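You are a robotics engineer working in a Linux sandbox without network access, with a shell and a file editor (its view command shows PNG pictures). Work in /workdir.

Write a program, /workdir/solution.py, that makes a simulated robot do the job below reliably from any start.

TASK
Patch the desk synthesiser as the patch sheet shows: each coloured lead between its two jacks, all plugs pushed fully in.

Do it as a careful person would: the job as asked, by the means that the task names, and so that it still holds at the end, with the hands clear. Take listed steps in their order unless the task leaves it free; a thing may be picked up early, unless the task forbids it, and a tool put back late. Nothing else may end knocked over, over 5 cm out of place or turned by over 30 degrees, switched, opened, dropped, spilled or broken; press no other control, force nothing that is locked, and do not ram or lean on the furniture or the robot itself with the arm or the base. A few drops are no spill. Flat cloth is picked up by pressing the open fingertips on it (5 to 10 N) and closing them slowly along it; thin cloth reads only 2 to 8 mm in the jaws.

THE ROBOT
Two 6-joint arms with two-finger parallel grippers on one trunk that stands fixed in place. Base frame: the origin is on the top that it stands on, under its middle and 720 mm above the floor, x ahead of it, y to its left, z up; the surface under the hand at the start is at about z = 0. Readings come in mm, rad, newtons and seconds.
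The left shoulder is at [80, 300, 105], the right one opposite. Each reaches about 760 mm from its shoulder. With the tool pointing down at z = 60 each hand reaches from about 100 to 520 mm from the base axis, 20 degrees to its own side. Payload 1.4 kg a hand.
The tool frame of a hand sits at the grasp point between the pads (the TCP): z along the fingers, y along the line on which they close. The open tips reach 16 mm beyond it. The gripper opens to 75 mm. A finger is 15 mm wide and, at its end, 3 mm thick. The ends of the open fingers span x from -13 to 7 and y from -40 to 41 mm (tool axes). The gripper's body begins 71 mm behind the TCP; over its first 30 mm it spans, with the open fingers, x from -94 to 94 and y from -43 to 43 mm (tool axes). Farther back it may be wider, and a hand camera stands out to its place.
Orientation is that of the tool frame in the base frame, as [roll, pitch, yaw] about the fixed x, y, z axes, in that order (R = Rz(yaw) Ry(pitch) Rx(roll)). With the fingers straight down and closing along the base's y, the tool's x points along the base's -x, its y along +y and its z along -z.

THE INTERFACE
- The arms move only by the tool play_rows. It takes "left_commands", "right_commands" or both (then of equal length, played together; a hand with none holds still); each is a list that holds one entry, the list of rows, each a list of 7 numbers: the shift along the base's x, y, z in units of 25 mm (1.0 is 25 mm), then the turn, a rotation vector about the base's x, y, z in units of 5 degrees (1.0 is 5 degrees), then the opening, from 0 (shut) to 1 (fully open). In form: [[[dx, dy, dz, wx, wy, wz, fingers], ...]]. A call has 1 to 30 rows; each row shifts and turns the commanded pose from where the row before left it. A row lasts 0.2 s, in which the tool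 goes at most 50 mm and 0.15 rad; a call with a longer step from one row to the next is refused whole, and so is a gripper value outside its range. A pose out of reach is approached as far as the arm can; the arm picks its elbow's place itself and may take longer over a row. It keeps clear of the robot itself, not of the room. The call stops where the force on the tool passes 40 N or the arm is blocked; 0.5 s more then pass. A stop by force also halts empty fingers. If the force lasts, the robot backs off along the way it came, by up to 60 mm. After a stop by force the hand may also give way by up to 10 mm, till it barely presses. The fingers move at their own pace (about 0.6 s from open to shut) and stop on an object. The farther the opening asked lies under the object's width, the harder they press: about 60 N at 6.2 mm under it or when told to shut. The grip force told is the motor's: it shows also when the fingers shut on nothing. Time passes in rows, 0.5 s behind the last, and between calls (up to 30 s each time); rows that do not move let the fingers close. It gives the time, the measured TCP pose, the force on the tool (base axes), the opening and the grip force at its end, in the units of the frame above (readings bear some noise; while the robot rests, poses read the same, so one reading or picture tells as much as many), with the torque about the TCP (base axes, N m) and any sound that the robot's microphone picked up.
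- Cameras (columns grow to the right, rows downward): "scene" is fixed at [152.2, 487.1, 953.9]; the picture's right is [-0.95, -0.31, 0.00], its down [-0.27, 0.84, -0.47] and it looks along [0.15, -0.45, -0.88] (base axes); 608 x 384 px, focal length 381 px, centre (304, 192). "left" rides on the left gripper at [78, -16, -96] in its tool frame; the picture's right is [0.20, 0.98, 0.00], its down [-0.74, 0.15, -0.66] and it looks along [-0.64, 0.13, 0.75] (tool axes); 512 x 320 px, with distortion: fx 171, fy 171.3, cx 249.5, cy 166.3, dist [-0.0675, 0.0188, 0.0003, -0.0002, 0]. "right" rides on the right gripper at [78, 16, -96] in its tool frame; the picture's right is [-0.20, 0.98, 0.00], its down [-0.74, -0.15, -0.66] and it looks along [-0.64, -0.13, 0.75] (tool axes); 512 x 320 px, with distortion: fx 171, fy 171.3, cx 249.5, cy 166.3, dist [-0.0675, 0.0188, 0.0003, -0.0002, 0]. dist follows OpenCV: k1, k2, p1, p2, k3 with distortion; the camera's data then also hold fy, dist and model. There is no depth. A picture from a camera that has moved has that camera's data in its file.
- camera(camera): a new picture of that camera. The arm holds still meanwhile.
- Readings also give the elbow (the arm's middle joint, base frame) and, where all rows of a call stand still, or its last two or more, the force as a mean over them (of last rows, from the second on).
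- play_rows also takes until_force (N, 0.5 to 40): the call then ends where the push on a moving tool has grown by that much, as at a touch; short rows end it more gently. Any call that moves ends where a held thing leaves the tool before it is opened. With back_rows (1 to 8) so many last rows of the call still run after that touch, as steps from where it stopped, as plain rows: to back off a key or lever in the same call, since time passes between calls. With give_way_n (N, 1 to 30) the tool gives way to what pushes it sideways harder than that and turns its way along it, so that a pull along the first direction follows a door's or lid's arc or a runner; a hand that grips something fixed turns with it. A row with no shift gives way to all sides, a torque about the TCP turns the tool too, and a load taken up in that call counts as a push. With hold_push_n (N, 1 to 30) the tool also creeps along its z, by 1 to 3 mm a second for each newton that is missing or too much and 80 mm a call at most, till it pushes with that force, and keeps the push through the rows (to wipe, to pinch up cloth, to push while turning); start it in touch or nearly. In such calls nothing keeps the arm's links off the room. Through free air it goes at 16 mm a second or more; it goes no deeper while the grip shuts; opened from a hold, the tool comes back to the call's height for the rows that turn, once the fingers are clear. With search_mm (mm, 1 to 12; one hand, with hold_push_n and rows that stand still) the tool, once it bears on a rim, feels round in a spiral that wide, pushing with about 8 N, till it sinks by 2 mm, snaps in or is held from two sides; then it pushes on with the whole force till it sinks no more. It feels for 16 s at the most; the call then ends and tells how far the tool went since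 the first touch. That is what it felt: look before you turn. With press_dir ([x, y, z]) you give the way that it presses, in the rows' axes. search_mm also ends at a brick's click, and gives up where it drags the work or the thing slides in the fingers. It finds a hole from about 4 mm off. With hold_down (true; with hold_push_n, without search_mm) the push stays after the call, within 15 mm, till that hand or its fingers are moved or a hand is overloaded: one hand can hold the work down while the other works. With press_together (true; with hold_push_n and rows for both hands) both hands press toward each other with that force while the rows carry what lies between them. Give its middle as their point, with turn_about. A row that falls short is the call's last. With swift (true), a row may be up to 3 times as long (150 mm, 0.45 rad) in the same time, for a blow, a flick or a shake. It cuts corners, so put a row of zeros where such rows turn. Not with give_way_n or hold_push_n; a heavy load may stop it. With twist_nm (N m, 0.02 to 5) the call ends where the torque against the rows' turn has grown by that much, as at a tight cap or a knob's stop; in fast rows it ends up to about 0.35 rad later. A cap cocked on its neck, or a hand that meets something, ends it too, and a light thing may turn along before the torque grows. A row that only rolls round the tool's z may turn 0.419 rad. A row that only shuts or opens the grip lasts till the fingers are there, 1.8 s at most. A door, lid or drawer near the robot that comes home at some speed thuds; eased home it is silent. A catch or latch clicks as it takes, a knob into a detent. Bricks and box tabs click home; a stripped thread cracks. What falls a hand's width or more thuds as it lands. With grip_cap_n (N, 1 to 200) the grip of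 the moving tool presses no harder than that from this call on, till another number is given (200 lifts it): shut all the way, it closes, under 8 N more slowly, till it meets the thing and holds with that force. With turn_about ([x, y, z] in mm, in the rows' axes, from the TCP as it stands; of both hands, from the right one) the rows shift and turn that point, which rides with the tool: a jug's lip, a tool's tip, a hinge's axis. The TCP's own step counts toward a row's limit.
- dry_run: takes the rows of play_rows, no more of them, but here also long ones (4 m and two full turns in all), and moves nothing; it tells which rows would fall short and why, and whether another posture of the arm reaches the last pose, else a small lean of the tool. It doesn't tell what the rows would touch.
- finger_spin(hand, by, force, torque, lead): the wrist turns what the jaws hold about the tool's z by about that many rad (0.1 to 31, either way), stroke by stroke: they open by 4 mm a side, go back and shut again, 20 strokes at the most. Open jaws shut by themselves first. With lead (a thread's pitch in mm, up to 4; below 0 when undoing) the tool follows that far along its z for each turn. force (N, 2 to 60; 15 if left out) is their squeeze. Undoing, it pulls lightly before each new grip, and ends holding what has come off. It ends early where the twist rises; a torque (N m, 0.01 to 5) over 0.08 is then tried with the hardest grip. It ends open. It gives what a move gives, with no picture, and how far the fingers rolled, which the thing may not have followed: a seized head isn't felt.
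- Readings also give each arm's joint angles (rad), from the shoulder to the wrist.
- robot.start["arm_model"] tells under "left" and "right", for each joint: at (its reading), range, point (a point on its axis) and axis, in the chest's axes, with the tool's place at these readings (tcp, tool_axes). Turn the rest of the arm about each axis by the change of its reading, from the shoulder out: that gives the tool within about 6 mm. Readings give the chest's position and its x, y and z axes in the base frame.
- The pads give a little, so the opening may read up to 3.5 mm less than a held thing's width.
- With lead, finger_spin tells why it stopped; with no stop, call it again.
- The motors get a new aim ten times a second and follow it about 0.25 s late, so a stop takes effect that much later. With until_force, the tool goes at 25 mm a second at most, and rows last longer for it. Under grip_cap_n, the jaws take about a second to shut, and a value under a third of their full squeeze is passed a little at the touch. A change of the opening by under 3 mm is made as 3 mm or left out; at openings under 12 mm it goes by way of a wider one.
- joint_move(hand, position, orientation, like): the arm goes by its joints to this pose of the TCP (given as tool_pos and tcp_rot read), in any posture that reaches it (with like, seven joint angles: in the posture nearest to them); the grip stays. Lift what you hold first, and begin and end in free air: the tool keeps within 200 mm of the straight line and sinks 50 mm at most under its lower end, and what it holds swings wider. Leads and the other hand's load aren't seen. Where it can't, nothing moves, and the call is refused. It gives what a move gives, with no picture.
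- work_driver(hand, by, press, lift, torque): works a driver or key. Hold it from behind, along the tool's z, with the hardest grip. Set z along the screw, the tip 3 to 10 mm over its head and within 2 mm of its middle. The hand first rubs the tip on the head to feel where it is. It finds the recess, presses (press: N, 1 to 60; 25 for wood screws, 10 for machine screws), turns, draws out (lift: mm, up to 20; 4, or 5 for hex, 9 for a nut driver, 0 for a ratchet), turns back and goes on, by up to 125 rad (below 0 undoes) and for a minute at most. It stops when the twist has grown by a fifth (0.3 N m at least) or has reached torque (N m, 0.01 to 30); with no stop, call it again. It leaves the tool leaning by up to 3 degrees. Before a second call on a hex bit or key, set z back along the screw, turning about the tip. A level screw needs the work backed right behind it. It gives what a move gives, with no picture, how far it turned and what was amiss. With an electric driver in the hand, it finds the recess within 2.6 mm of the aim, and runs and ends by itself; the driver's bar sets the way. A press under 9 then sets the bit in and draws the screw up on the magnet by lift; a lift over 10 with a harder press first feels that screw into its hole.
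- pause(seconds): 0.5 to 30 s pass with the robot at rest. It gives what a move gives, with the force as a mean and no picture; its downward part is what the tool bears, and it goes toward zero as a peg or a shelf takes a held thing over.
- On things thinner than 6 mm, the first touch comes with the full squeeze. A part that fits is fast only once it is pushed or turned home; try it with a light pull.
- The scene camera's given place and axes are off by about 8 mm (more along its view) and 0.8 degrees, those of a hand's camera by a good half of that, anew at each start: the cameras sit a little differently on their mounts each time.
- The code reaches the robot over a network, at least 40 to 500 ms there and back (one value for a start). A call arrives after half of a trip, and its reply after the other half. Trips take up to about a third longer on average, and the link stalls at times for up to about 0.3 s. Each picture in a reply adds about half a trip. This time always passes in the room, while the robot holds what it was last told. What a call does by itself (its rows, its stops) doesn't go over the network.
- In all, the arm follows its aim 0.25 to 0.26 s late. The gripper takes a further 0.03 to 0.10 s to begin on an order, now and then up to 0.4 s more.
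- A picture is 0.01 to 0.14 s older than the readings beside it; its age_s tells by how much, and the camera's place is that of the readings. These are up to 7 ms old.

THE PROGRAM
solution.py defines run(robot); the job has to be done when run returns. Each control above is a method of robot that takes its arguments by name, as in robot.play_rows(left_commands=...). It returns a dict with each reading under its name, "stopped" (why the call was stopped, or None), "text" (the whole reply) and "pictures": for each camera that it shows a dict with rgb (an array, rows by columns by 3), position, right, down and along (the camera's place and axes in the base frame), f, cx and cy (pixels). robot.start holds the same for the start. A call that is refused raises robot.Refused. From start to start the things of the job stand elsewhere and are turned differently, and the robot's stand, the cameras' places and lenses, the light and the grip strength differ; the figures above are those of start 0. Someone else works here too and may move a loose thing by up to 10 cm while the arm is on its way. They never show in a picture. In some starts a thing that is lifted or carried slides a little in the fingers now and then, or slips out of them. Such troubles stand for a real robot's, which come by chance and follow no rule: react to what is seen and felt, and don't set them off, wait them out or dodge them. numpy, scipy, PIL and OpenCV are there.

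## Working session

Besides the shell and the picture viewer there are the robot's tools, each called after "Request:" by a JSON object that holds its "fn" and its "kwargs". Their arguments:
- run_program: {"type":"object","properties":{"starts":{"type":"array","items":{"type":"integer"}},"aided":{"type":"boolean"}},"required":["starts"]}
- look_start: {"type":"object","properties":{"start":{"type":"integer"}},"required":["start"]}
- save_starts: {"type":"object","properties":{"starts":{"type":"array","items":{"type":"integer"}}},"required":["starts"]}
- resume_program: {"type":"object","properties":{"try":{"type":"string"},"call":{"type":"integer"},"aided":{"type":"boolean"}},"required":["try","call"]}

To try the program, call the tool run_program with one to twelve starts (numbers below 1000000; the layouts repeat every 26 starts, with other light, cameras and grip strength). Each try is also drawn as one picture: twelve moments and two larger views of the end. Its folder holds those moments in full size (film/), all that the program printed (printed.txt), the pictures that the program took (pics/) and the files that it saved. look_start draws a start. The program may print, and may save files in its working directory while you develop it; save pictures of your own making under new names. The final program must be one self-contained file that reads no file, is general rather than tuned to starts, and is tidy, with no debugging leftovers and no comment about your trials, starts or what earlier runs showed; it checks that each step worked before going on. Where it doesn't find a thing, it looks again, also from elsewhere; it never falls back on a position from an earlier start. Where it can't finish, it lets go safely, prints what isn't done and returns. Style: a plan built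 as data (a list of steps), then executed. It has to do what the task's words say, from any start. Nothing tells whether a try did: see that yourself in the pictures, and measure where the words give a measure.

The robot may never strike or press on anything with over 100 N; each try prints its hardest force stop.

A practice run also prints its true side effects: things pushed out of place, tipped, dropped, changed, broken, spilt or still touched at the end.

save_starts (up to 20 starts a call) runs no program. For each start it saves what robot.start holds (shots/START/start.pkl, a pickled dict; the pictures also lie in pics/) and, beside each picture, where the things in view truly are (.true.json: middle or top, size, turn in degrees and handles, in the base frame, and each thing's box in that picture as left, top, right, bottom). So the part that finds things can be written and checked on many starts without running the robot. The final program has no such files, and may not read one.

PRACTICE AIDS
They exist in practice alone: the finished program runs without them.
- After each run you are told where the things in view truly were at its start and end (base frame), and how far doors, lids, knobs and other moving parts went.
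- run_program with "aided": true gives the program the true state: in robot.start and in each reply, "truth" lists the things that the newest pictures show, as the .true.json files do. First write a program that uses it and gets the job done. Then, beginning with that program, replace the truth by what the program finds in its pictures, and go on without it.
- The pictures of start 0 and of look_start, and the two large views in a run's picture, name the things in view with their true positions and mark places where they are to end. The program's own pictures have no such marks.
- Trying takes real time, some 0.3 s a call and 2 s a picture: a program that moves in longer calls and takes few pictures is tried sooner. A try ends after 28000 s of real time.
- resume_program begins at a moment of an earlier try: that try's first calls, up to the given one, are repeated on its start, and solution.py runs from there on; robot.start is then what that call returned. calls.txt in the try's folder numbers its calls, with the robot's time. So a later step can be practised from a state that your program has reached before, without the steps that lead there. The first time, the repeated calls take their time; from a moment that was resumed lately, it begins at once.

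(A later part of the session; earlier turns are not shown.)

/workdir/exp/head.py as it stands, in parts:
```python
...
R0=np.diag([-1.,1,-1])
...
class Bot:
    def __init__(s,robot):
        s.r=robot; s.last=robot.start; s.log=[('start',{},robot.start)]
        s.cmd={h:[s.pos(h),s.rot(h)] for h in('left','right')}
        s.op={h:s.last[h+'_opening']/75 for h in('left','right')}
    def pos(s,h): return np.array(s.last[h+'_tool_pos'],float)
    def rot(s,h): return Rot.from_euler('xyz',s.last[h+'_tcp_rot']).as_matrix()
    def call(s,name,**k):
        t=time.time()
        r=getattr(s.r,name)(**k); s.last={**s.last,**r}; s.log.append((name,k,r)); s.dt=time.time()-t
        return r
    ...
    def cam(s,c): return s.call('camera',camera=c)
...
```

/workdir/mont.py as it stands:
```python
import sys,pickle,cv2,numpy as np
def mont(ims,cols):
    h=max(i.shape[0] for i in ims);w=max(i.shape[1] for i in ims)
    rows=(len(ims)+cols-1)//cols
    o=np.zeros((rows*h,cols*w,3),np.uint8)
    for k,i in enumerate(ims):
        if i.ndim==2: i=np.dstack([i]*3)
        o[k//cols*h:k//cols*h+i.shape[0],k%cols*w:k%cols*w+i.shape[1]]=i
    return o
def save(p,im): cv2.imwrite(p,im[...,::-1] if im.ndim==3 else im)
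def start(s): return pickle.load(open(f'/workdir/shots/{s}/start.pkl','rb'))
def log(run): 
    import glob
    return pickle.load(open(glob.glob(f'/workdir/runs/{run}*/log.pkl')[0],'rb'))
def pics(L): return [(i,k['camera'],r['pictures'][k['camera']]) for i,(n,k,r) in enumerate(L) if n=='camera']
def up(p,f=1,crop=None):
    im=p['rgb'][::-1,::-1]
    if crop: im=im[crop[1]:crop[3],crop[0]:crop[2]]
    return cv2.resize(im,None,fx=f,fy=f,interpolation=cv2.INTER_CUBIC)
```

Request:
{"fn": "run_program", "kwargs": {"starts": [0,4,8,13], "aided": true}}

```text
start 0: the program ran to its end; ended at 83 s after 74 calls; force stops 0; side effects: none; picture: runs/006_start0/film.png
truly, at the start (base frame, mm): red patch lead middle [404.0, 390.0, 3.0]; red plug middle [526.0, 368.0, 6.0], turned -109.0 degrees; red plug middle [513.0, 330.0, 6.0], turned -109.0 degrees; yellow patch lead middle [208.0, -318.0, 3.0]; yellow plug middle [323.0, -272.0, 6.0], turned -77.0 degrees; yellow plug middle [332.0, -311.0, 6.0], turned -77.0 degrees; blue patch lead middle [254.0, 314.0, 3.0]; blue plug middle [377.0, 295.0, 6.0], turned -108.0 degrees; blue plug middle [364.0, 257.0, 6.0], turned -108.0 degrees; green patch lead middle [388.0, -374.0, 3.0]; green plug middle [483.0, -293.0, 6.0], turned -59.0 degrees; green plug middle [503.0, -327.0, 6.0], turned -59.0 degrees; orange patch lead middle [345.0, -401.0, 4.0]; orange plug middle [469.0, -415.0, 6.0], turned -127.0 degrees; orange plug middle [446.0, -447.0, 6.0], turned -127.0 degrees; diffuser block middle [400.0, 523.0, 53.0], turned -90.0 degrees
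truly, at the end (base frame, mm): red patch lead middle [404.0, 390.0, 3.0]; red plug middle [526.0, 368.0, 6.0], turned -109.0 degrees; red plug middle [513.0, 330.0, 6.0], turned -109.0 degrees; yellow patch lead middle [208.0, -318.0, 3.0]; yellow plug middle [323.0, -272.0, 6.0], turned -77.0 degrees; yellow plug middle [332.0, -311.0, 6.0], turned -77.0 degrees; blue patch lead middle [254.0, 314.0, 3.0]; green patch lead middle [388.0, -374.0, 3.0]; green plug middle [483.0, -293.0, 6.0], turned -59.0 degrees; green plug middle [503.0, -327.0, 6.0], turned -59.0 degrees; orange patch lead middle [345.0, -401.0, 4.0]; orange plug middle [469.0, -415.0, 6.0], turned -127.0 degrees; orange plug middle [446.0, -447.0, 6.0], turned -127.0 degrees; diffuser block middle [400.0, 523.0, 53.0], turned -90.0 degrees; diffuser block middle [324.0, 523.0, 28.0], turned -94.0 degrees; desk synthesiser middle [415.0, -2.0, 36.0], turned -94.0 degrees

start 4: the program crashed; ended at 0 s after 1 calls; force stops 0; side effects: none; picture: runs/006_start4/film.png
truly, at the start (base frame, mm): red patch lead middle [342.0, 352.0, 3.0]; red plug middle [454.0, 406.0, 6.0], turned -73.0 degrees; red plug middle [466.0, 368.0, 6.0], turned -73.0 degrees; yellow patch lead middle [299.0, -230.0, 3.0]; yellow plug middle [423.0, -225.0, 6.0], turned -97.0 degrees; yellow plug middle [418.0, -264.0, 6.0], turned -97.0 degrees; blue patch lead middle [220.0, 275.0, 3.0]; blue plug middle [339.0, 312.0, 6.0], turned -82.0 degrees; blue plug middle [344.0, 272.0, 6.0], turned -82.0 degrees; green patch lead middle [380.0, -344.0, 3.0]; green plug middle [499.0, -379.0, 6.0], turned -115.0 degrees; green plug middle [482.0, -415.0, 6.0], turned -115.0 degrees; orange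 patch lead middle [271.0, -396.0, 3.0]; orange plug middle [395.0, -406.0, 6.0], turned -104.0 degrees; orange plug middle [385.0, -444.0, 6.0], turned -104.0 degrees; diffuser block middle [350.0, 523.0, 53.0], turned -90.0 degrees
truly, at the end (base frame, mm): red patch lead middle [342.0, 352.0, 3.0]; red plug middle [454.0, 406.0, 6.0], turned -73.0 degrees; red plug middle [466.0, 368.0, 6.0], turned -73.0 degrees; yellow patch lead middle [299.0, -230.0, 3.0]; yellow plug middle [423.0, -225.0, 6.0], turned -97.0 degrees; yellow plug middle [418.0, -264.0, 6.0], turned -97.0 degrees; blue patch lead middle [220.0, 275.0, 3.0]; blue plug middle [339.0, 312.0, 6.0], turned -82.0 degrees; blue plug middle [344.0, 272.0, 6.0], turned -82.0 degrees; green patch lead middle [380.0, -344.0, 3.0]; green plug middle [499.0, -379.0, 6.0], turned -115.0 degrees; green plug middle [482.0, -415.0, 6.0], turned -115.0 degrees; orange patch lead middle [271.0, -396.0, 3.0]; orange plug middle [395.0, -406.0, 6.0], turned -104.0 degrees; orange plug middle [385.0, -444.0, 6.0], turned -104.0 degrees; diffuser block middle [350.0, 523.0, 53.0], turned -90.0 degrees
Traceback (most recent call last):
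  File "solution.py", line 37, in run
    b.go(h,[330,sg*260,150],ori(0,25),quiet=True)
    ~~~~^^^^^^^^^^^^^^^^^^^^^^^^^^^^^^^^^^^^^^^^^
  File "solution.py", line 24, in go
    r=s.call('play_rows',**{h+'_commands':[rows]},**k)
  File "solution.py", line 15, in call
    r=getattr(s.r,name)(**k); s.last={**s.last,**r}; s.log.append((name,k,r)); s.dt=time.time()-t
Refused: 1.0026666666666666 is not a number from 0 to 1

start 8: the program crashed; ended at 41 s after 40 calls; force stops 0; side effects: none; picture: runs/006_start8/film.png
truly, at the start (base frame, mm): red patch lead middle [395.0, 375.0, 3.0]; red plug middle [517.0, 356.0, 6.0], turned -89.0 degrees; yellow patch lead middle [210.0, -281.0, 3.0]; yellow plug middle [331.0, -258.0, 6.0], turned -89.0 degrees; yellow plug middle [332.0, -298.0, 6.0], turned -89.0 degrees; blue patch lead middle [269.0, 298.0, 3.0]; blue plug middle [392.0, 316.0, 6.0], turned -91.0 degrees; blue plug middle [391.0, 276.0, 6.0], turned -91.0 degrees; green patch lead middle [401.0, -237.0, 3.0]; green plug middle [522.0, -267.0, 6.0], turned -113.0 degrees; green plug middle [506.0, -304.0, 6.0], turned -113.0 degrees; orange patch lead middle [252.0, -444.0, 3.0]; orange plug middle [371.0, -410.0, 6.0], turned -83.0 degrees; orange plug middle [376.0, -450.0, 6.0], turned -83.0 degrees; diffuser block middle [400.0, 523.0, 53.0], turned -90.0 degrees; diffuser block middle [324.0, 523.0, 28.0], turned -94.0 degrees
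truly, at the end (base frame, mm): red patch lead middle [395.0, 375.0, 3.0]; red plug middle [517.0, 396.0, 6.0], turned -89.0 degrees; yellow patch lead middle [210.0, -281.0, 3.0]; yellow plug middle [331.0, -258.0, 6.0], turned -89.0 degrees; yellow plug middle [332.0, -298.0, 6.0], turned -89.0 degrees; blue patch lead middle [269.0, 298.0, 3.0]; blue plug middle [392.0, 316.0, 6.0], turned -91.0 degrees; blue plug middle [391.0, 276.0, 6.0], turned -91.0 degrees; green patch lead middle [401.0, -237.0, 3.0]; green plug middle [522.0, -267.0, 6.0], turned -113.0 degrees; green plug middle [506.0, -304.0, 6.0], turned -113.0 degrees; orange patch lead middle [252.0, -444.0, 3.0]; orange plug middle [371.0, -410.0, 6.0], turned -83.0 degrees; orange plug middle [376.0, -450.0, 6.0], turned -83.0 degrees; diffuser block middle [400.0, 523.0, 53.0], turned -90.0 degrees; diffuser block middle [248.0, 523.0, 15.0], turned -89.0 degrees
Traceback (most recent call last):
  File "solution.py", line 39, in run
    t=[t for t in r['truth'] if 'synth' in t['name']][0]
      ~~~~~~~~~~~~~~~~~~~~~~~~~~~~~~~~~~~~~~~~~~~~~~~^^^
IndexError: list index out of range

start 13: the program ran to its end; ended at 73 s after 74 calls; force stops 0; side effects: none; picture: runs/006_start13/film.png
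truly, at the start (base frame, mm): red patch lead middle [358.0, 406.0, 3.0]; red plug middle [476.0, 368.0, 6.0], turned -117.0 degrees; red plug middle [458.0, 332.0, 6.0], turned -117.0 degrees; yellow patch lead middle [255.0, -247.0, 3.0]; yellow plug middle [378.0, -257.0, 6.0], turned -104.0 degrees; yellow plug middle [369.0, -295.0, 6.0], turned -104.0 degrees; blue patch lead middle [201.0, 272.0, 3.0]; blue plug middle [324.0, 287.0, 6.0], turned -93.0 degrees; blue plug middle [323.0, 247.0, 6.0], turned -93.0 degrees; green patch lead middle [321.0, -360.0, 3.0]; green plug middle [444.0, -341.0, 6.0], turned -90.0 degrees; green plug middle [444.0, -381.0, 6.0], turned -90.0 degrees; orange patch lead middle [173.0, -474.0, 3.0]; orange plug middle [295.0, -456.0, 6.0], turned -91.0 degrees; orange plug middle [295.0, -496.0, 6.0], turned -91.0 degrees; diffuser block middle [350.0, 523.0, 53.0], turned -90.0 degrees
truly, at the end (base frame, mm): red patch lead middle [358.0, 406.0, 3.0]; red plug middle [476.0, 368.0, 6.0], turned -117.0 degrees; red plug middle [458.0, 332.0, 6.0], turned -117.0 degrees; yellow patch lead middle [255.0, -247.0, 3.0]; yellow plug middle [378.0, -257.0, 6.0], turned -104.0 degrees; yellow plug middle [369.0, -295.0, 6.0], turned -104.0 degrees; blue patch lead middle [201.0, 272.0, 3.0]; blue plug middle [324.0, 287.0, 6.0], turned -93.0 degrees; blue plug middle [323.0, 247.0, 6.0], turned -93.0 degrees; green patch lead middle [321.0, -360.0, 3.0]; green plug middle [444.0, -341.0, 6.0], turned -90.0 degrees; green plug middle [444.0, -381.0, 6.0], turned -90.0 degrees; orange patch lead middle [173.0, -474.0, 3.0]; orange plug middle [295.0, -456.0, 6.0], turned -91.0 degrees; orange plug middle [295.0, -496.0,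 6.0], turned -91.0 degrees; diffuser block middle [350.0, 523.0, 53.0], turned -90.0 degrees
```

```bash
cd /workdir; sed -i "s|s.op={h:s.last\[h+'_opening'\]/75|s.op={h:min(1,s.last[h+'_opening']/75)|" exp/head.py; mkdir -p src; cat > src/10_geometry.py <<'E'
# ---------------------------------------------------------------- geometry

def pose(rotation=None, position=(0, 0, 0)):
    """A rigid placement as a 4 x 4 matrix."""
    matrix = np.eye(4)
    if rotation is not None:
        matrix[:3, :3] = rotation
    matrix[:3, 3] = position
    return matrix


def nudge(twist):
    """The placement of a shift (mm) and a rotation vector (rad)."""
    return pose(cv2.Rodrigues(np.array(twist[3:], float))[0], twist[:3])


def twist_of(matrix):
    return np.r_[matrix[:3, 3], Rotation.from_matrix(matrix[:3, :3]).as_rotvec()]


def inverse(matrix):
    return pose(matrix[:3, :3].T, -matrix[:3, :3].T @ matrix[:3, 3])


def carry(matrix, points):
    return np.asarray(points, float) @ matrix[:3, :3].T + matrix[:3, 3]


def unit(vector):
    return np.asarray(vector, float) / np.linalg.norm(vector, axis=-1, keepdims=True)


def about_z(degrees):
    return Rotation.from_euler("z", degrees, degrees=True).as_matrix()


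def wrap(degrees):
    return (degrees + 180) % 360 - 180


def heading_of(direction):
    return math.degrees(math.atan2(direction[1], direction[0]))


def hand_axes(heading, lean, roll=0):
    """Tool axes: fingers down, their tips leaning toward the heading, rolled about it (degrees)."""
    turn = Rotation.from_euler("ZXY", [heading, roll, -lean], degrees=True)
    return turn.as_matrix() @ np.diag([-1.0, 1.0, -1.0])


class View:
    """A picture with its lens. Points are given in the camera's own frame."""

    def __init__(self, picture):
        self.rgb = np.ascontiguousarray(picture["rgb"], np.uint8)
        self.size = np.array(self.rgb.shape[1::-1])
        self.focal = np.array([picture["f"], picture.get("fy", picture["f"])], float)
        self.centre = np.array([picture["cx"], picture["cy"]], float)
        self.dist = np.array(picture.get("dist", np.zeros(5)), float)
        axes = np.column_stack([picture["right"], picture["down"], picture["along"]])
        self.told = pose(Rotation.from_matrix(axes).as_matrix(), picture["position"])
        self.log_grey = np.log(cv2.cvtColor(self.rgb, cv2.COLOR_RGB2GRAY).astype(np.float32) + 8)

    def project(self, points):
        depth = np.maximum(points[..., 2], 1.0)
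        x, y = np.clip(points[..., 0] / depth, -4, 4), np.clip(points[..., 1] / depth, -4, 4)
        k1, k2, p1, p2, k3 = self.dist
        r = x * x + y * y
        gain = 1 + r * (k1 + r * (k2 + r * k3))
        bent = np.stack([x * gain + 2 * p1 * x * y + p2 * (r + 2 * x * x),
                         y * gain + p1 * (r + 2 * y * y) + 2 * p2 * x * y], -1)
        return bent * self.focal + self.centre

    def rays(self, pixels):
        lens = np.array([[self.focal[0], 0, self.centre[0]], [0, self.focal[1], self.centre[1]], [0, 0, 1]])
        flat = cv2.undistortPointsIter(np.asarray(pixels, float).reshape(-1, 1, 2), lens, self.dist, None, None,
                                       (cv2.TERM_CRITERIA_COUNT, 20, 0)).reshape(-1, 2)
        return unit(np.column_stack([flat, np.ones(len(flat))]))

    def inside(self, pixels, margin=1):
        return np.all((pixels >= margin) & (pixels <= self.size - 1 - margin), -1)

    def sample(self, image, points):
        """The image's values at a grid of points, and which of the points it shows."""
        pixels = self.project(points).astype(np.float32)
        values = cv2.remap(image, pixels, None, cv2.INTER_LINEAR, borderMode=cv2.BORDER_REPLICATE)
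        return values, self.inside(pixels) & (points[..., 2] > 1)


def blur(image, sigma):
    return cv2.GaussianBlur(image, (0, 0), sigma)
E
cat > src/00_head.py <<'E'
"""Patches the desk synthesiser as its patch sheet shows."""

import math
from collections import namedtuple
from functools import lru_cache

import cv2
import numpy as np
from PIL import Image, ImageDraw, ImageFont
from scipy import ndimage
from scipy.optimize import least_squares, minimize
from scipy.spatial.transform import Rotation
E
cat > src/20_panel.py <<'E'
# ---------------------------------------------------------------- the synthesiser's front panel
# Panel frame: origin on the desk under the panel's middle, x into the case, y to the left, z up.

JACK_PITCH, JACK_HEIGHT = 32.0, 28.0
CASE_HALF_WIDTH, CASE_DEPTH, CASE_HEIGHT = 212.0, 135.0, 72.0
MODULES = (("SEQUENCER", ("PITCH", "GATE")), ("OSCILLATOR", ("PITCH", "RAMP", "PULSE")),
           ("FILTER", ("IN", "CUTOFF", "OUT")), ("ENVELOPE", ("GATE", "OUT")), ("AMPLIFIER", ("IN", "LEVEL")))
JACK_NAMES = [f"{module} {label}" for module, labels in MODULES for label in labels]
PRINT_SIZE = {"PITCH": (26, 6.3), "GATE": (26, 7), "RAMP": (26, 6.3), "PULSE": (25.7, 5.7), "IN": (10.3, 7.5),
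              "CUTOFF": (26, 4.6), "OUT": (22.5, 7.6), "LEVEL": (26, 6), "SEQUENCER": (54.2, 6.2),
              "OSCILLATOR": (71.2, 8), "FILTER": (38.5, 8), "ENVELOPE": (53.5, 7), "AMPLIFIER": (54, 7)}
PRINT_HALF_WIDTH, PRINT_TOP = 196, 56


def jack_point(index):
    return np.array([0.0, (5.5 - index) * JACK_PITCH, JACK_HEIGHT])


@lru_cache(None)
def panel_print(cell):
    """The panel's white print and jack rings, drawn with square cells of the given size (mm)."""
    scale = 8
    sheet = Image.new("L", (2 * PRINT_HALF_WIDTH * scale, PRINT_TOP * scale))
    pen = ImageDraw.Draw(sheet)
    font = ImageFont.load_default(96)

    def box(y, z, width, height):
        column, row = (PRINT_HALF_WIDTH - y) * scale, (PRINT_TOP - z) * scale
        return [round(column - width * scale / 2), round(row - height * scale / 2),
                round(column + width * scale / 2) - 1, round(row + height * scale / 2) - 1]

    def write(word, y, z):
        letters = Image.new("L", (900, 140))
        ImageDraw.Draw(letters).text((10, 10), word, 255, font, stroke_width=3)
        left, top, right, bottom = box(y, z, *PRINT_SIZE[word])
        sheet.paste(letters.crop(letters.getbbox()).resize((right - left + 1, bottom - top + 1)), (left, top))

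    first = 0
    for module, labels in MODULES:
        middle = jack_point(first + (len(labels) - 1) / 2)[1]
        pen.rounded_rectangle(box(middle, JACK_HEIGHT + 0.5, len(labels) * JACK_PITCH - 1.8, 50.8), 12, None, 255, 6)
        write(module, middle, JACK_HEIGHT - 17.7)
        for index, label in enumerate(labels, first):
            y = jack_point(index)[1]
            write(label, y, JACK_HEIGHT + 17.5)
            pen.ellipse(box(y, JACK_HEIGHT, 8.8, 8.8), 130)
            pen.ellipse(box(y, JACK_HEIGHT, 4, 4), 0)
        first += len(labels)
    size = (round(2 * PRINT_HALF_WIDTH / cell), round(PRINT_TOP / cell))
    return cv2.resize(np.asarray(sheet, np.float32) / 255, size, interpolation=cv2.INTER_AREA)


def panel_grid(cell, more_y=0, more_z=0):
    """The points of the panel's plane that belong to the cells of panel_print, with a margin (mm)."""
    y = np.arange(PRINT_HALF_WIDTH + more_y - cell / 2, -PRINT_HALF_WIDTH - more_y, -cell)
    z = np.arange(PRINT_TOP + more_z - cell / 2, -more_z, -cell)
    return np.stack(np.broadcast_arrays(0.0, y[None, :], z[:, None]), -1)


def detail(image, sigma):
    return blur(image, sigma) - blur(image, 2 * sigma + 2)


def slide_panel(view, camera, reach_y, reach_z):
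    """Slides the print over the picture. Gives the best match and the camera's pose moved to suit it."""
    cell = 2
    seen, shown = view.sample(view.log_grey, carry(inverse(camera), panel_grid(cell, reach_y, reach_z)))
    seen = detail(seen, 0.8) * shown
    seen /= np.sqrt(blur(seen * seen, 4)) + 0.04
    scores = cv2.matchTemplate(seen, detail(panel_print(cell), 0.8), cv2.TM_CCOEFF_NORMED)
    _, best, _, (column, row) = cv2.minMaxLoc(scores)
    return best, pose(None, (0, column * cell - reach_y, row * cell - reach_z)) @ camera


PanelFit = namedtuple("PanelFit", "camera support information")


def fit_panel(view, camera, doubt, sharpness=(3.0, 2.0, 1.3, 0.9)):
    """Refines the camera's pose in the panel frame by laying the print over the picture.

    Parts that a hand or a lead hides match badly and get no weight. doubt is how far the given
    pose may be off (mm, rad). support is the share of the print that matched.
    """
    start = camera
    prior = np.diag(np.repeat(doubt, 3) ** -2.0)
    for sigma in sharpness:
        cell = 2 if sigma > 2.5 else 1
        grid = panel_grid(cell)
        model = detail(panel_print(cell), sigma / cell)
        slope_z, slope_y = (-slope / cell for slope in np.gradient(model))
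        window = (3 + 1.5 * sigma) / cell
        model_power = blur(model * model, window) + 1e-4
        for _ in range(6):
            local = carry(inverse(camera), grid)
            seen, shown = view.sample(view.log_grey, local)
            seen = detail(seen, sigma / cell)
            shared, power = blur(seen * model, window), blur(seen * seen, window) + 1e-4
            match = shared / np.sqrt(model_power * power)
            gain = shared / model_power
            trust = np.clip((match - 0.35) / 0.35, 0, 1) ** 2 * (blur(shown.astype(np.float32), 2) > 0.98)
            sight = grid - camera[:3, 3]
            pixel_area = np.linalg.norm(sight, axis=-1) * local[..., 2] ** 2 / abs(camera[0, 3]) / view.focal[0] ** 2
            weight = trust / (power * (1.05 - match ** 2)) * cell ** 2 / (30 * (sigma ** 2 + np.abs(pixel_area)))
            along = np.stack([-(slope_y * sight[..., 1] + slope_z * sight[..., 2]) / sight[..., 0],
                              slope_y, slope_z], -1) * gain[..., None]
            along = along @ camera[:3, :3]
            jacobian = np.concatenate([along, np.cross(local, along)], -1).reshape(-1, 6)
            weighted = jacobian * weight.reshape(-1, 1)
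            information = weighted.T @ jacobian
            pull = weighted.T @ (seen - gain * model).ravel() - prior @ twist_of(inverse(start) @ camera)
            camera = camera @ nudge(np.linalg.solve(information + prior, pull))
    return PanelFit(camera, float((trust * model_power).sum() / model_power.sum()), information)
E
cat > lib.py <<'E'
import glob
for f in sorted(glob.glob('/workdir/src/*.py')): exec(compile(open(f).read(),f,'exec'))
from mont import *
E
cat > exp/reg1.py <<'E'
import sys; sys.path.insert(0,'/workdir')
from lib import *
import time
out=[];D={}
for run,c,a in (('006_start0',(415,-2),-4),('006_start13',None,None)):
    L=log(run)
    t=[t for n,k,r in L for t in r.get('truth',[]) if 'synth' in t['name']][0]; print(t)
    S=pose(about_z(t['yaw']+90),np.array(t['centre'])*[1,1,0])@pose(None,(-66,0,0))
    D[run]=[]
    for i,h,p in pics(L):
        v=View(p); cam=inverse(S)@v.told
        if cam[2,3]>220: continue
        t0=time.time()
        best=max((slide_panel(v,pose(None,cam[:3,3]+[dx,0,0])@pose(Rotation.from_euler('zx',[ya,ro],degrees=True).as_matrix()@cam[:3,:3]),24,20) for dx in (-8,0,8) for ya in (-3,0,3) for ro in (-2,0,2)),key=lambda x:x[0])
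        t1=time.time()
        f=fit_panel(v,best[1],(10,.08))
        e=inverse(cam)@f.camera
        sd=np.sqrt(np.diag(np.linalg.inv(f.information+1e-6*np.eye(6))))
        print(i,h,'%.2f sup %.2f'%(best[0],f.support),(f.camera[:3,3]-cam[:3,3]).round(1),np.degrees(cam[:3,:3]@twist_of(e)[3:]).round(1),sd[:3].round(2),np.degrees(sd[3:]).round(2),'%.2f %.2f'%(t1-t0,time.time()-t1))
        o,_=v.sample(v.rgb,carry(inverse(f.camera),panel_grid(1,8,6))); o=cv2.convertScaleAbs(o,alpha=1.5)
        for j in range(12): o[34,int(204-jack_point(j)[1])]=(255,0,0)
        out.append(o); D[run].append((i,h,f,L[i-1][2],S))
out.append((panel_print(1)*255).astype('u1'))
save('tmp/a.png',mont(out,4))
pickle.dump({k:[(i,h,tuple(f),r,S) for i,h,f,r,S in v] for k,v in D.items()},open('tmp/reg1.pkl','wb'))
E
python3 exp/reg1.py
```

```text
{'name': 'desk synthesiser', 'centre': [415.0, -2.0, 36.0], 'size': [424.0, 135.0, 71.0], 'yaw': -94.0, 'tilt': 0, 'foot_top_z': [0.0, 71.0]}
3 left 0.72 sup 0.98 [-4.1 -3.7 -5.2] [ 0.1 -2.4 -1.2] [0.76 2.41 1.13] [0.56 0.14 0.07] 0.14 0.15
5 left 0.65 sup 0.68 [-2.1 -3.1 -1.8] [ 0.5 -2.3 -1.3] [0.56 1.19 0.83] [0.38 0.14 0.09] 0.05 0.17
7 left 0.71 sup 1.00 [-4.4 -4.5 -4.8] [ 0.5 -2.  -1. ] [0.35 0.9  0.41] [0.29 0.07 0.05] 0.10 0.19
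9 left 0.69 sup 1.00 [-5.6 -5.5 -8.8] [ 0.5 -1.8 -1.1] [0.38 1.12 0.56] [0.33 0.09 0.06] 0.10 0.19
11 left 0.58 sup 0.78 [-5.6 -3.1 -8.3] [ 0.3 -2.7 -1.3] [0.51 0.86 0.23] [0.27 0.15 0.04] 0.11 0.19
13 left 0.59 sup 0.89 [-4.6 -4.3 -7.6] [ 0.  -2.4 -1.5] [0.3  0.82 0.11] [0.28 0.07 0.04] 0.10 0.19
15 left 0.53 sup 0.74 [-2.9 -3.3 -6.7] [ 0.1 -2.7 -1.5] [0.35 0.79 0.17] [0.27 0.09 0.05] 0.10 0.19
17 left 0.57 sup 0.56 [-2.  -2.7 -5.6] [ 0.2 -3.  -1.5] [0.43 1.02 0.42] [0.34 0.15 0.08] 0.10 0.19
19 left 0.49 sup 0.62 [ 1.7 -3.1 -3.2] [ 0.1 -2.5 -1.4] [0.94 1.76 0.88] [0.48 0.24 0.3 ] 0.10 0.19
21 left 0.65 sup 0.77 [-0.7 -2.7 -5.6] [-0.2 -2.6 -1.2] [0.54 1.28 0.18] [0.36 0.14 0.2 ] 0.10 0.19
23 left 0.50 sup 0.45 [-4.3 -4.8 -6.5] [-0.1 -2.4 -1.1] [1.02 1.01 0.38] [0.28 0.31 0.26] 0.10 0.19
25 left 0.51 sup 0.41 [-1.8 -6.4 -6.2] [-0.1 -2.3 -1. ] [1.21 1.34 0.58] [0.34 0.4  0.34] 0.10 0.21
27 left 0.57 sup 0.61 [ 1.5 -0.9 -4. ] [ 0.6 -2.7 -1.5] [0.34 0.86 1.27] [0.29 0.17 0.09] 0.10 0.19
29 left 0.65 sup 0.67 [-1.  -1.2 -5.6] [ 0.1 -2.7 -1.3] [0.74 1.1  1.11] [0.3  0.21 0.09] 0.10 0.19
40 right 0.74 sup 0.91 [  4.2  -1.9 -10.4] [-1.7 -0.3 -0.8] [0.67 2.46 1.06] [0.62 0.14 0.09] 0.10 0.19
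42 right 0.61 sup 0.65 [  3.2  -1.9 -10.9] [-1.6 -0.3 -0.5] [0.58 1.39 0.82] [0.44 0.17 0.1 ] 0.10 0.19
44 right 0.82 sup 1.00 [  6.7  -3.2 -12. ] [-2.  -0.8 -0.9] [0.31 0.92 0.38] [0.31 0.07 0.06] 0.10 0.10
46 right 0.73 sup 0.99 [  8.1  -2.3 -15. ] [-2.3 -1.1 -1. ] [0.39 1.17 0.55] [0.38 0.09 0.08] 0.04 0.08
48 right 0.72 sup 0.80 [  2.9   0.1 -15.2] [-2.3 -0.9 -0.9] [0.47 0.88 0.23] [0.29 0.15 0.03] 0.04 0.10
50 right 0.71 sup 0.87 [  2.   -0.9 -11.3] [-2.1 -0.6 -0.7] [0.3  0.88 0.13] [0.31 0.08 0.06] 0.10 0.20
52 right 0.63 sup 0.63 [ 0.6 -0.7 -9.9] [-1.9 -0.4 -0.7] [0.44 0.97 0.21] [0.34 0.12 0.07] 0.10 0.19
54 right 0.55 sup 0.48 [ 0.4 -0.7 -9. ] [-1.4 -0.1 -0.5] [0.49 1.2  0.56] [0.4  0.19 0.11] 0.10 0.20
56 right 0.50 sup 0.54 [ 0.  -0.4 -5.5] [-1.4  0.5 -0.7] [1.02 2.41 1.22] [0.66 0.29 0.34] 0.10 0.19
58 right 0.60 sup 0.74 [ 2.3 -3.2 -7.9] [-1.7 -0.3 -0.8] [0.6  1.48 0.26] [0.44 0.17 0.21] 0.10 0.19
60 right 0.48 sup 0.41 [  4.2  -1.7 -13.9] [-1.9 -1.4 -0.6] [1.23 1.19 0.49] [0.33 0.42 0.34] 0.10 0.20
62 right 0.50 sup 0.39 [  1.9  -0.9 -10.1] [-1.6 -1.  -0.5] [1.02 1.34 0.48] [0.35 0.35 0.37] 0.10 0.20
64 right 0.67 sup 0.57 [-0.8  2.9 -6.2] [-0.5  0.8 -0.6] [0.39 1.06 1.45] [0.35 0.2  0.1 ] 0.10 0.19
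66 right 0.70 sup 0.63 [ 0.1  0.1 -7.8] [-1.1  0.3 -0.7] [0.88 1.35 1.31] [0.36 0.27 0.11] 0.10 0.19
{'name': 'desk synthesiser', 'centre': [350.0, -2.0, 36.0], 'size': [424.0, 135.0, 71.0], 'yaw': -90.0, 'tilt': 0, 'foot_top_z': [0.0, 71.0]}
3 left 0.88 sup 0.99 [-4.7 -2.3 -0.6] [-1.3 -0.4  1. ] [0.34 0.81 0.55] [0.26 0.08 0.05] 0.10 0.20
5 left 0.66 sup 0.66 [-5.1 -2.5 -0.4] [-1.4 -0.6  1. ] [0.62 1.24 0.86] [0.39 0.16 0.1 ] 0.10 0.19
7 left 0.77 sup 1.00 [-5.8 -3.1 -4.2] [-1.2 -0.4  1.2] [0.38 0.92 0.4 ] [0.29 0.08 0.06] 0.10 0.19
9 left 0.75 sup 1.00 [-4.1 -3.5 -8.4] [-0.9 -0.4  1.4] [0.44 1.18 0.55] [0.35 0.1  0.07] 0.10 0.13
11 left 0.57 sup 0.79 [-2.6  0.3 -6. ] [-0.3 -0.4  0.8] [0.5  0.85 0.22] [0.27 0.15 0.03] 0.05 0.12
13 left 0.69 sup 0.87 [-2.6 -2.7 -5. ] [-0.6 -0.7  1.4] [0.33 0.82 0.11] [0.27 0.08 0.05] 0.05 0.12
15 left 0.65 sup 0.69 [-1.7 -2.2 -3.4] [-0.8 -1.2  1.3] [0.4  0.77 0.18] [0.26 0.11 0.05] 0.05 0.11
17 left 0.59 sup 0.52 [-0.9 -1.2 -2.2] [-1.  -1.3  1.4] [0.49 1.05 0.49] [0.35 0.17 0.09] 0.05 0.11
19 left 0.55 sup 0.66 [ 0.7 -2.8 -1.1] [-0.6 -0.8  1.2] [0.75 1.84 0.86] [0.51 0.2  0.24] 0.05 0.11
21 left 0.61 sup 0.75 [-0.9 -2.4 -3.3] [-0.4 -0.8  1.4] [0.48 1.37 0.19] [0.4  0.12 0.17] 0.05 0.11
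23 left 0.45 sup 0.43 [-1.1 -2.8 -3.8] [-1.3 -1.3  1.9] [1.11 0.88 0.35] [0.23 0.34 0.28] 0.05 0.11
25 left 0.48 sup 0.39 [-0.3 -5.9 -2.3] [-1.3 -1.5  2.2] [1.23 1.12 0.56] [0.28 0.41 0.34] 0.05 0.11
27 left 0.57 sup 0.48 [ 0.6 -0.6 -0.8] [-0.8 -1.3  1.3] [0.43 0.9  1.39] [0.31 0.22 0.11] 0.05 0.11
29 left 0.63 sup 0.61 [-1.3 -0.1 -2. ] [-1.3 -1.2  1.4] [0.85 0.98 1.16] [0.28 0.24 0.1 ] 0.05 0.11
40 right 0.71 sup 0.93 [ 7.3 -1.2 -9.9] [-2.5 -1.  -1.2] [0.3  0.72 0.48] [0.25 0.07 0.05] 0.05 0.15
42 right 0.54 sup 0.60 [10.8 -3.2 -9.1] [-2.4 -1.1 -1. ] [0.53 1.04 0.71] [0.35 0.15 0.1 ] 0.09 0.14
44 right 0.66 sup 1.00 [ 11.6  -2.7 -11.3] [-2.6 -1.8 -1. ] [0.26 0.69 0.32] [0.25 0.05 0.05] 0.08 0.13
46 right 0.74 sup 1.00 [ 12.2  -2.1 -14.8] [-2.7 -2.2 -0.9] [0.3  0.9  0.45] [0.3  0.07 0.06] 0.08 0.16
48 right 0.55 sup 0.81 [  7.6   0.6 -16.3] [-3.3 -1.4 -1.3] [0.38 0.69 0.18] [0.24 0.12 0.03] 0.09 0.15
50 right 0.63 sup 0.87 [  7.   -0.6 -12.9] [-3.2 -1.4 -0.9] [0.24 0.66 0.09] [0.24 0.06 0.05] 0.06 0.14
52 right 0.65 sup 0.63 [  6.8  -1.  -10.7] [-3.  -1.1 -1. ] [0.4  0.76 0.16] [0.28 0.11 0.06] 0.06 0.11
54 right 0.53 sup 0.45 [ 7.  -0.7 -9.4] [-2.6 -0.5 -0.9] [0.45 0.96 0.51] [0.34 0.18 0.1 ] 0.05 0.15
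56 right 0.64 sup 0.76 [ 3.6  1.  -4.9] [-2.8  0.3 -1.1] [0.52 1.4  0.9 ] [0.41 0.17 0.17] 0.06 0.15
58 right 0.60 sup 0.82 [ 5.2 -0.8 -8.9] [-3.1 -1.1 -1.2] [0.42 1.1  0.19] [0.34 0.11 0.12] 0.06 0.16
60 right 0.37 sup 0.43 [ 10.4  -3.5 -14.8] [-2.9 -2.6 -0.5] [0.89 0.74 0.26] [0.22 0.29 0.28] 0.09 0.16
62 right 0.47 sup 0.39 [  9.6  -2.7 -10.9] [-2.7 -1.9 -0.1] [0.84 0.91 0.32] [0.26 0.28 0.3 ] 0.08 0.17
64 right 0.58 sup 0.44 [ 4.6  4.7 -4.7] [-1.4  1.5 -1. ] [0.39 0.73 1.12] [0.26 0.21 0.1 ] 0.07 0.14
66 right 0.64 sup 0.54 [ 4.9  0.6 -8.5] [-2.4  0.1 -0.9] [0.83 0.81 0.96] [0.24 0.25 0.11] 0.05 0.11
```

View /workdir/tmp/a.png

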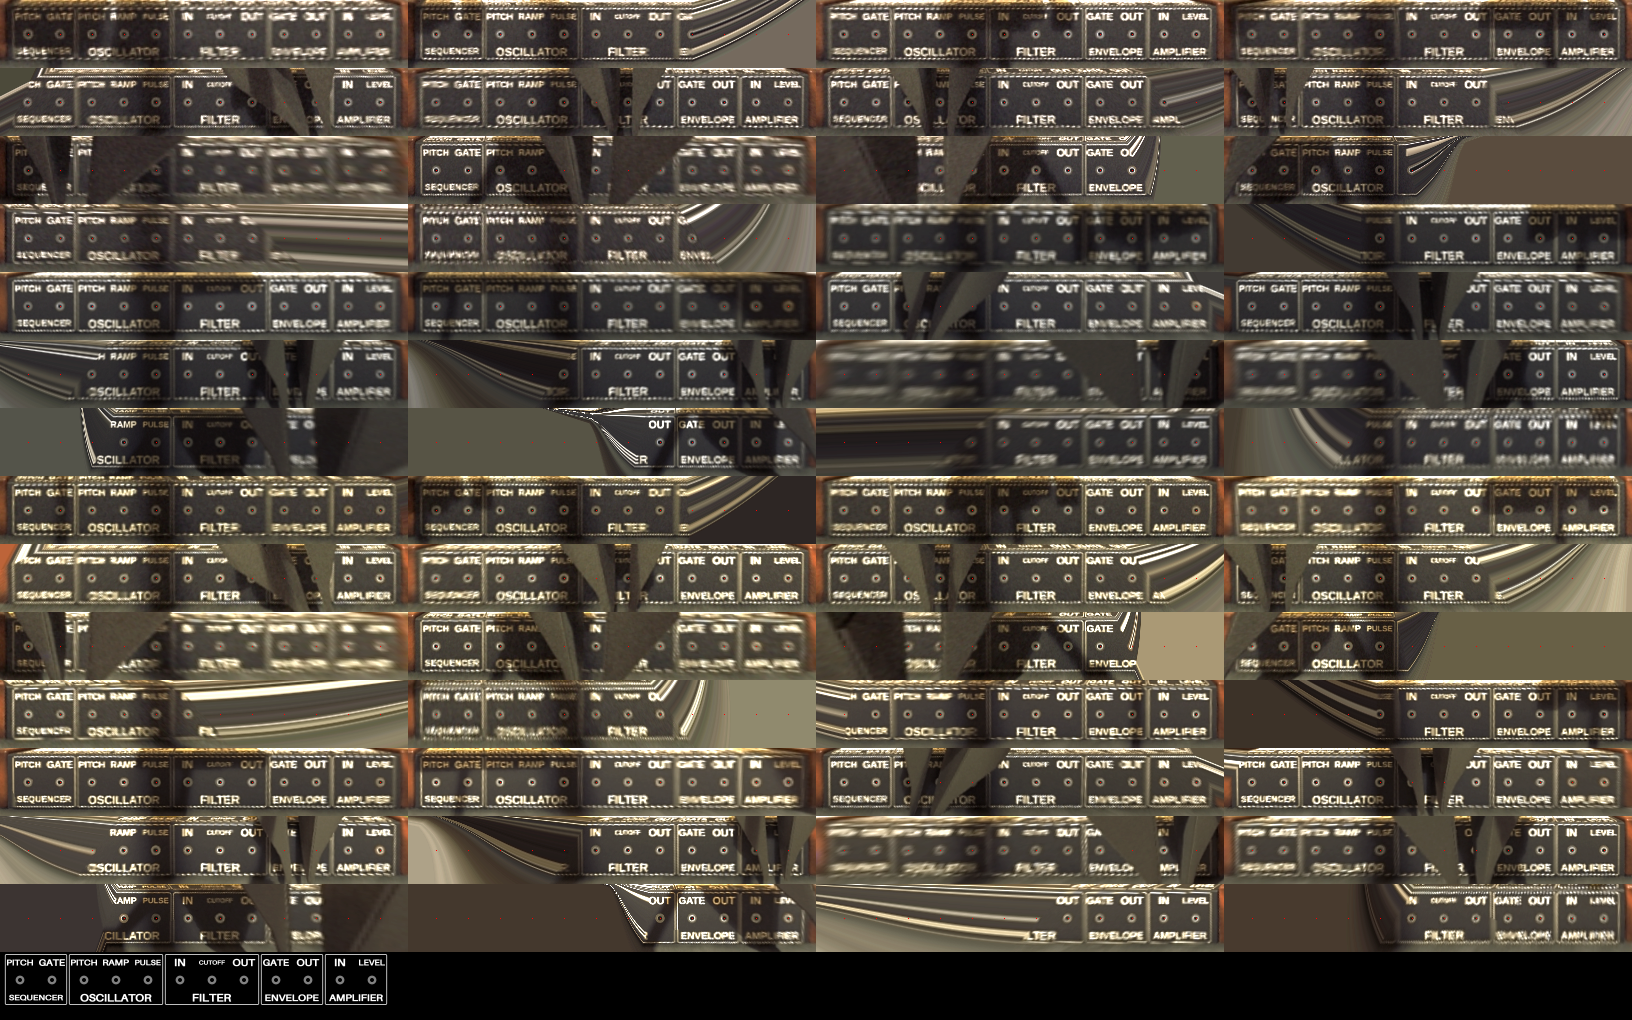

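```bash
cd /workdir; cat > exp/cal1.py <<'E'
import sys; sys.path.insert(0,'/workdir')
from lib import *
np.set_printoptions(linewidth=200,suppress=True)
D=pickle.load(open('tmp/reg1.pkl','rb'))
IDX=[0,1,3,4,5,6]
def fk(m,q):
    T=pose(None,(0,0,105)); P=[];A=[]
    for i,k in enumerate(IDX):
        p=np.array(m['point'][k]);a=unit(m['axis'][k])
        P.append(carry(T,p));A.append(T[:3,:3]@a)
        R=cv2.Rodrigues(a*(q[i]-m['at'][k]))[0]; T=T@pose(R,p-R@p)
    return T@pose(Rotation.from_matrix(np.array(m['tool_axes']).T).as_matrix(),m['tcp']),np.array(P),np.array(A)
def grav(m,q):
    T,P,A=fk(m,q)
    ms=[(1,(P[1]+P[2])/2,1.4),(2,(P[2]+P[3])/2,1.0),(3,P[4],.45),(4,P[5],.4),(5,carry(T,(0,0,-90)),.7)]
    return np.array([sum(w*A[i]@np.cross(c-P[i],(0,0,-9.81e-3)) for j,c,w in ms if j>=i) for i in range(6)])
for run,obs in D.items():
  L=log(run); st=L[0][2]
  for h in ('left','right'):
    m=st['arm_model'][h]; O=[o for o in obs if o[1]==h]
    Q=[np.array(o[3][h+'_joint angles'])[IDX] for o in O]
    TC=[pose(Rotation.from_euler('xyz',o[3][h+'_tcp_rot']).as_matrix(),o[3][h+'_tool_pos']) for o in O]
    V=[View(L[o[0]][2]['pictures'][h]) for o in O]
    if h=='left':
        print('fk',np.abs([twist_of(inverse(fk(m,q)[0])@T)*[1,1,1,57,57,57] for q,T in zip(Q,TC)]).max(0).round(2))
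    M=[inverse(T)@v.told for T,v in zip(TC,V)]
    print('mount',np.mean([x[:3,3] for x in M],0).round(2),np.std([x[:3,3] for x in M],0).round(2))
    M0=M[3]; G=[grav(m,q) for q in Q]
    def errs(x):
        E=[]
        for o,q,g,v in zip(O,Q,G,V):
            C=inverse(o[4]@nudge(np.r_[x[18:21],0,0,x[21]]))@fk(m,q+x[:6]+g*x[6:12])[0]@inverse(fk(m,q)[0])@v.told@nudge(x[12:18])
            E.append(twist_of(inverse(o[2][0])@C))
        return np.array(E)
    W=[np.linalg.cholesky(np.linalg.inv(np.linalg.inv(o[2][2])+np.diag([.5]*3+[.002]*3)**2)).T for o in O]
    pr=np.r_[[.03]*6,[.01]*6,[5]*3,[.008]*3,1.5,1,2,.01]
    r=least_squares(lambda x:np.r_[np.concatenate([w@e for w,e in zip(W,errs(x))]),x/pr],np.zeros(22),x_scale=pr)
    x=r.x;print(run,h,'cost',r.cost.round(1),'off',np.degrees(x[:6]).round(2),'sag',np.degrees(x[6:12]).round(2),'cam',x[12:15].round(1),np.degrees(x[15:18]).round(2),'S',x[18:21].round(1),np.degrees(x[21]).round(2))
    print('  rms',(errs(x).std(0)*[1,1,1,57,57,57]).round(2),'torque',np.mean(G,0).round(2),np.std(G,0).round(2))
E
python3 exp/cal1.py
```

```text
fk [0.58 0.79 0.59 0.16 0.15 0.14]
mount [ 77.6  -16.22 -97.11] [0.27 0.33 0.45]
006_start0 left cost 77.6 off [ 0.86 -0.58  0.27 -2.5   0.54 -1.21] sag [0.   0.12 0.05 0.76 0.69 0.81] cam [-0.5 -0.3 -0.6] [-0.62 -0.06  0.06] S [ 1.4 -0.3 -0.2] -0.44
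  rms [0.62 1.03 0.69 0.24 0.27 0.33] torque [ 0.    6.    5.45  0.53 -0.03 -0.  ] [0.   2.28 0.37 0.32 0.11 0.03]
mount [ 77.95  16.1  -95.7 ] [0.38 0.43 0.21]
006_start0 right cost 62.6 off [-0.2  -0.31 -0.98  0.7   0.79  0.15] sag [-0.    0.08  0.3   0.41  0.35  0.46] cam [ 0.2 -5.2  1.6] [-0.51  0.03  0.01] S [-4.6 -2.6  0.1] 0.21
  rms [0.7  1.   0.81 0.25 0.22 0.33] torque [ 0.    6.06  5.41  0.48 -0.03 -0.  ] [0.   2.64 0.35 0.31 0.13 0.03]
fk [0.53 0.71 0.29 0.16 0.1  0.12]
mount [ 78.16 -15.99 -97.38] [0.34 0.28 0.34]
006_start13 left cost 91.3 off [ 0.19 -0.22  0.03 -1.97 -0.12  0.96] sag [-0.    0.12  0.07  0.82  0.36  0.87] cam [ 2.9  4.4 -1.2] [0.01 0.27 0.06] S [ 2.1 -0.8  2. ] -0.51
  rms [0.62 0.88 0.92 0.21 0.29 0.39] torque [ 0.    4.97  5.37  0.44 -0.04 -0.  ] [0.   2.65 0.35 0.31 0.13 0.03]
mount [ 78.55  16.91 -95.83] [0.37 0.26 0.19]
006_start13 right cost 86.2 off [-0.15  0.03 -1.31  1.22  2.1   0.83] sag [0.   0.09 0.33 0.57 0.44 0.57] cam [ 2.8 -2.6  2.5] [-0.43  0.    0.01] S [-5.4 -2.9  0.9] -0.39
  rms [0.62 0.74 1.03 0.17 0.25 0.38] torque [ 0.    4.92  5.36  0.44 -0.03 -0.  ] [0.   2.63 0.36 0.31 0.13 0.03]
```

```bash
cd /workdir; cat >> exp/head.py <<'E'
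    def rel(s,h,d,w=(0,0,0),n=1,still=0,**k):
        rows=[[*map(float,np.array(d)/n/25),*map(float,np.array(w)/n/5),float(s.op[h])]]*n+[[0]*6+[float(s.op[h])]]*still
        r=s.call('play_rows',**{h+'_commands':[rows]},**k)
        extra=[l for l in r['text'].split('\n') if not l.startswith(('left_','right_','chest','clock','left joints','right joints'))]
        print(len(s.log)-1,'t',r['clock'],'d',np.round(d,1),{a:b for a,b in k.items()},'pos',r[h+'_tool_pos'],'rot',np.degrees(Rot.from_matrix(s.rot(h)@R0).as_rotvec()).round(1),'F',r[h+'_wrist_force'],'op',r[h+'_opening'],s.plug(h),extra)
        return r
    def plug(s,h):
        P=[t for t in s.last.get('truth',[]) if 'plug' in t['name']]
        if not P: return None
        t=min(P,key=lambda t:np.linalg.norm(np.array(t['centre'])-s.pos(h)))
        return t['centre'],t['yaw'],t['tilt']
    def synth(s): return [(t['centre'],t['yaw']) for t in s.last.get('truth',[]) if 'synth' in t['name']]
E
cat exp/head.py > solution.py; cat >> solution.py <<'E'
def run(robot):
    b=Bot(robot); h='left'; b.op[h]=0
    try:
        b.cam(h)
        for i in range(4):
            c,yaw,tilt=b.plug(h)
            b.rel(h,np.array([387.4-26-8,119.3,28])-c,(0,0,-91-yaw if i==0 else 0),n=2)
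        b.cam(h)
        b.rel(h,(15,-.3,0),n=10,until_force=3)
        b.cam(h)
        b.rel(h,(0,0,0),n=10,hold_push_n=20,search_mm=5,press_dir=[1,-.017,0])
        b.cam(h); print(b.synth())
        b.rel(h,(0,0,0),n=10,hold_push_n=20,press_dir=[1,-.017,0])
        b.cam(h); print(b.synth())
        b.op[h]=.3
        b.rel(h,(0,0,0),n=3)
        b.rel(h,(-10,0,40),n=3)
        b.cam(h); print(b.synth())
    finally:
        b.save()
E
grep -n "" runs/005_start2/calls.txt | sed -n 25,29p
```

```text
25:25 28.4 s play_rows
26:26 28.6 s camera
27:27 29.8 s play_rows
28:28 30.0 s camera
29:29 33.5 s play_rows
```

Request:
{"fn": "resume_program", "kwargs": {"try": "005_start2", "call": 27, "aided": true}}

```text
start 2: the program ran to its end; ended at 65 s after 15 calls; force stops 0; side effects: none; picture: runs/007_start2/film.png
truly, at the start (base frame, mm): red patch lead middle [403.0, 439.0, 3.0]; red plug middle [526.0, 451.0, 6.0], turned -94.0 degrees; red plug middle [523.0, 411.0, 6.0], turned -94.0 degrees; yellow patch lead middle [379.0, -274.0, 3.0]; yellow plug middle [499.0, -249.0, 6.0], turned -85.0 degrees; yellow plug middle [503.0, -289.0, 6.0], turned -85.0 degrees; blue patch lead middle [202.0, 351.0, 3.0]; blue plug middle [326.0, 354.0, 6.0], turned -98.0 degrees; blue plug middle [321.0, 314.0, 6.0], turned -98.0 degrees; green patch lead middle [215.0, -324.0, 3.0]; green plug middle [338.0, -306.0, 6.0], turned -91.0 degrees; green plug middle [337.0, -347.0, 6.0], turned -91.0 degrees; orange patch lead middle [357.0, -356.0, 3.0]; orange plug middle [477.0, -389.0, 6.0], turned -114.0 degrees; orange plug middle [460.0, -425.0, 6.0], turned -114.0 degrees; desk synthesiser middle [452.0, 38.0, 36.0], turned -91.0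 degrees
truly, at the end (base frame, mm): red patch lead middle [403.0, 439.0, 3.0]; red plug middle [526.0, 451.0, 6.0], turned -94.0 degrees; red plug middle [523.0, 411.0, 6.0], turned -94.0 degrees; yellow patch lead middle [379.0, -274.0, 3.0]; yellow plug middle [499.0, -249.0, 6.0], turned -85.0 degrees; yellow plug middle [503.0, -289.0, 6.0], turned -85.0 degrees; blue patch lead middle [246.0, 196.0, 3.0]; blue plug middle [322.0, 348.0, 6.0], turned -42.0 degrees; blue plug middle [354.0, 62.0, 6.0], turned -133.0 degrees; green patch lead middle [215.0, -324.0, 3.0]; green plug middle [338.0, -306.0, 6.0], turned -91.0 degrees; green plug middle [337.0, -347.0, 6.0], turned -91.0 degrees; orange patch lead middle [357.0, -356.0, 3.0]; orange plug middle [477.0, -389.0, 6.0], turned -114.0 degrees; orange plug middle [460.0, -425.0, 6.0], turned -114.0 degrees; desk synthesiser middle [453.0, 38.0, 36.0], turned -91.0 degrees
2 t 31.1 d [23.4 36.3 -2. ] {} pos [358.3, 124.7, 37.5] rot [  0.6 -19.8   1.1] F [0.7, -1.0, 0.3] op 10.6 ([356.0, 119.0, 29.0], -91.0, 90) []
3 t 32.3 d [-2.6  0.3 -1. ] {} pos [357.0, 125.3, 36.4] rot [  0.7 -19.8   1.1] F [0.7, -0.9, -0.3] op 10.6 ([355.0, 120.0, 28.0], -91.0, 89) []
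4 t 33.5 d [-1.6 -0.7  0. ] {} pos [355.0, 125.0, 36.3] rot [  0.6 -19.8   0.9] F [3.4, -1.2, -0.8] op 10.6 ([354.0, 121.0, 28.0], -91.0, 89) []
5 t 34.6 d [-0.6 -1.7  0. ] {} pos [354.4, 123.6, 36.3] rot [  0.6 -19.7   0.9] F [0.1, 0.9, 0.2] op 10.6 ([353.0, 119.0, 28.0], -91.0, 89) []
7 t 36.1 d [15.  -0.3  0. ] {'until_force': 3} pos [354.6, 123.5, 36.5] rot [  0.6 -19.7   1. ] F [0.0, 0.3, -0.1] op 10.6 ([353.0, 119.0, 28.0], -91.0, 89) ["stopped in row 3 (left hand): the force on the tool changed by as much as was asked; the commanded pose now lies on the row's line, as far along as the tool got"]
9 t 58.9 d [0 0 0] {'hold_push_n': 20, 'search_mm': 5, 'press_dir': [1, -0.017, 0]} pos [366.7, 118.7, 45.4] rot [ 2.9 -9.8  0. ] F [-9.0, 0.4, 2.9] op 10.6 ([360.0, 115.0, 35.0], -91.0, 79) ['the left tool went since the first touch: [1.7, -2.7, 9.4]']
[([452.0, 38.0, 36.0], -91.0)]
11 t 61.9 d [0 0 0] {'hold_push_n': 20, 'press_dir': [1, -0.017, 0]} pos [367.0, 118.4, 49.1] rot [ 3.7 -4.7 -0.5] F [-19.4, 1.4, 3.6] op 10.6 ([359.0, 115.0, 39.0], -91.0, 74) []
[([452.0, 38.0, 36.0], -91.0)]
13 t 63.6 d [0 0 0] {} pos [367.4, 113.7, 49.2] rot [ 2.7 -4.8 -0.9] F [-18.3, 0.4, 4.0] op 22.6 ([354.0, 62.0, 6.0], -133.0, 90) []
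14 t 65.0 d [-10   0  40] {} pos [382.2, 114.0, 73.2] rot [ 3.4 -8.5 -0.5] F [-10.2, -0.2, -2.4] op 22.6 ([354.0, 62.0, 6.0], -133.0, 90) []
[([453.0, 38.0, 36.0], -91.0)]
```

```bash
cd /workdir; cat exp/head.py > solution.py; cat >> solution.py <<'E'
def run(robot):
    b=Bot(robot); h='left'; b.op[h]=0
    try:
        b.cam(h)
        for i in range(8): b.rel(h,(2,0,0))
        b.cam(h)
        for i in range(8): b.rel(h,(3,0,0))
        b.cam(h); print(b.synth())
    finally:
        b.save()
E
sed -n 27,34p runs/007_start2/calls.txt
```

```text
27 29.8 s play_rows
28 29.9 s camera
29 31.1 s play_rows
30 32.3 s play_rows
31 33.5 s play_rows
32 34.6 s play_rows
33 34.7 s camera
34 36.1 s play_rows
```

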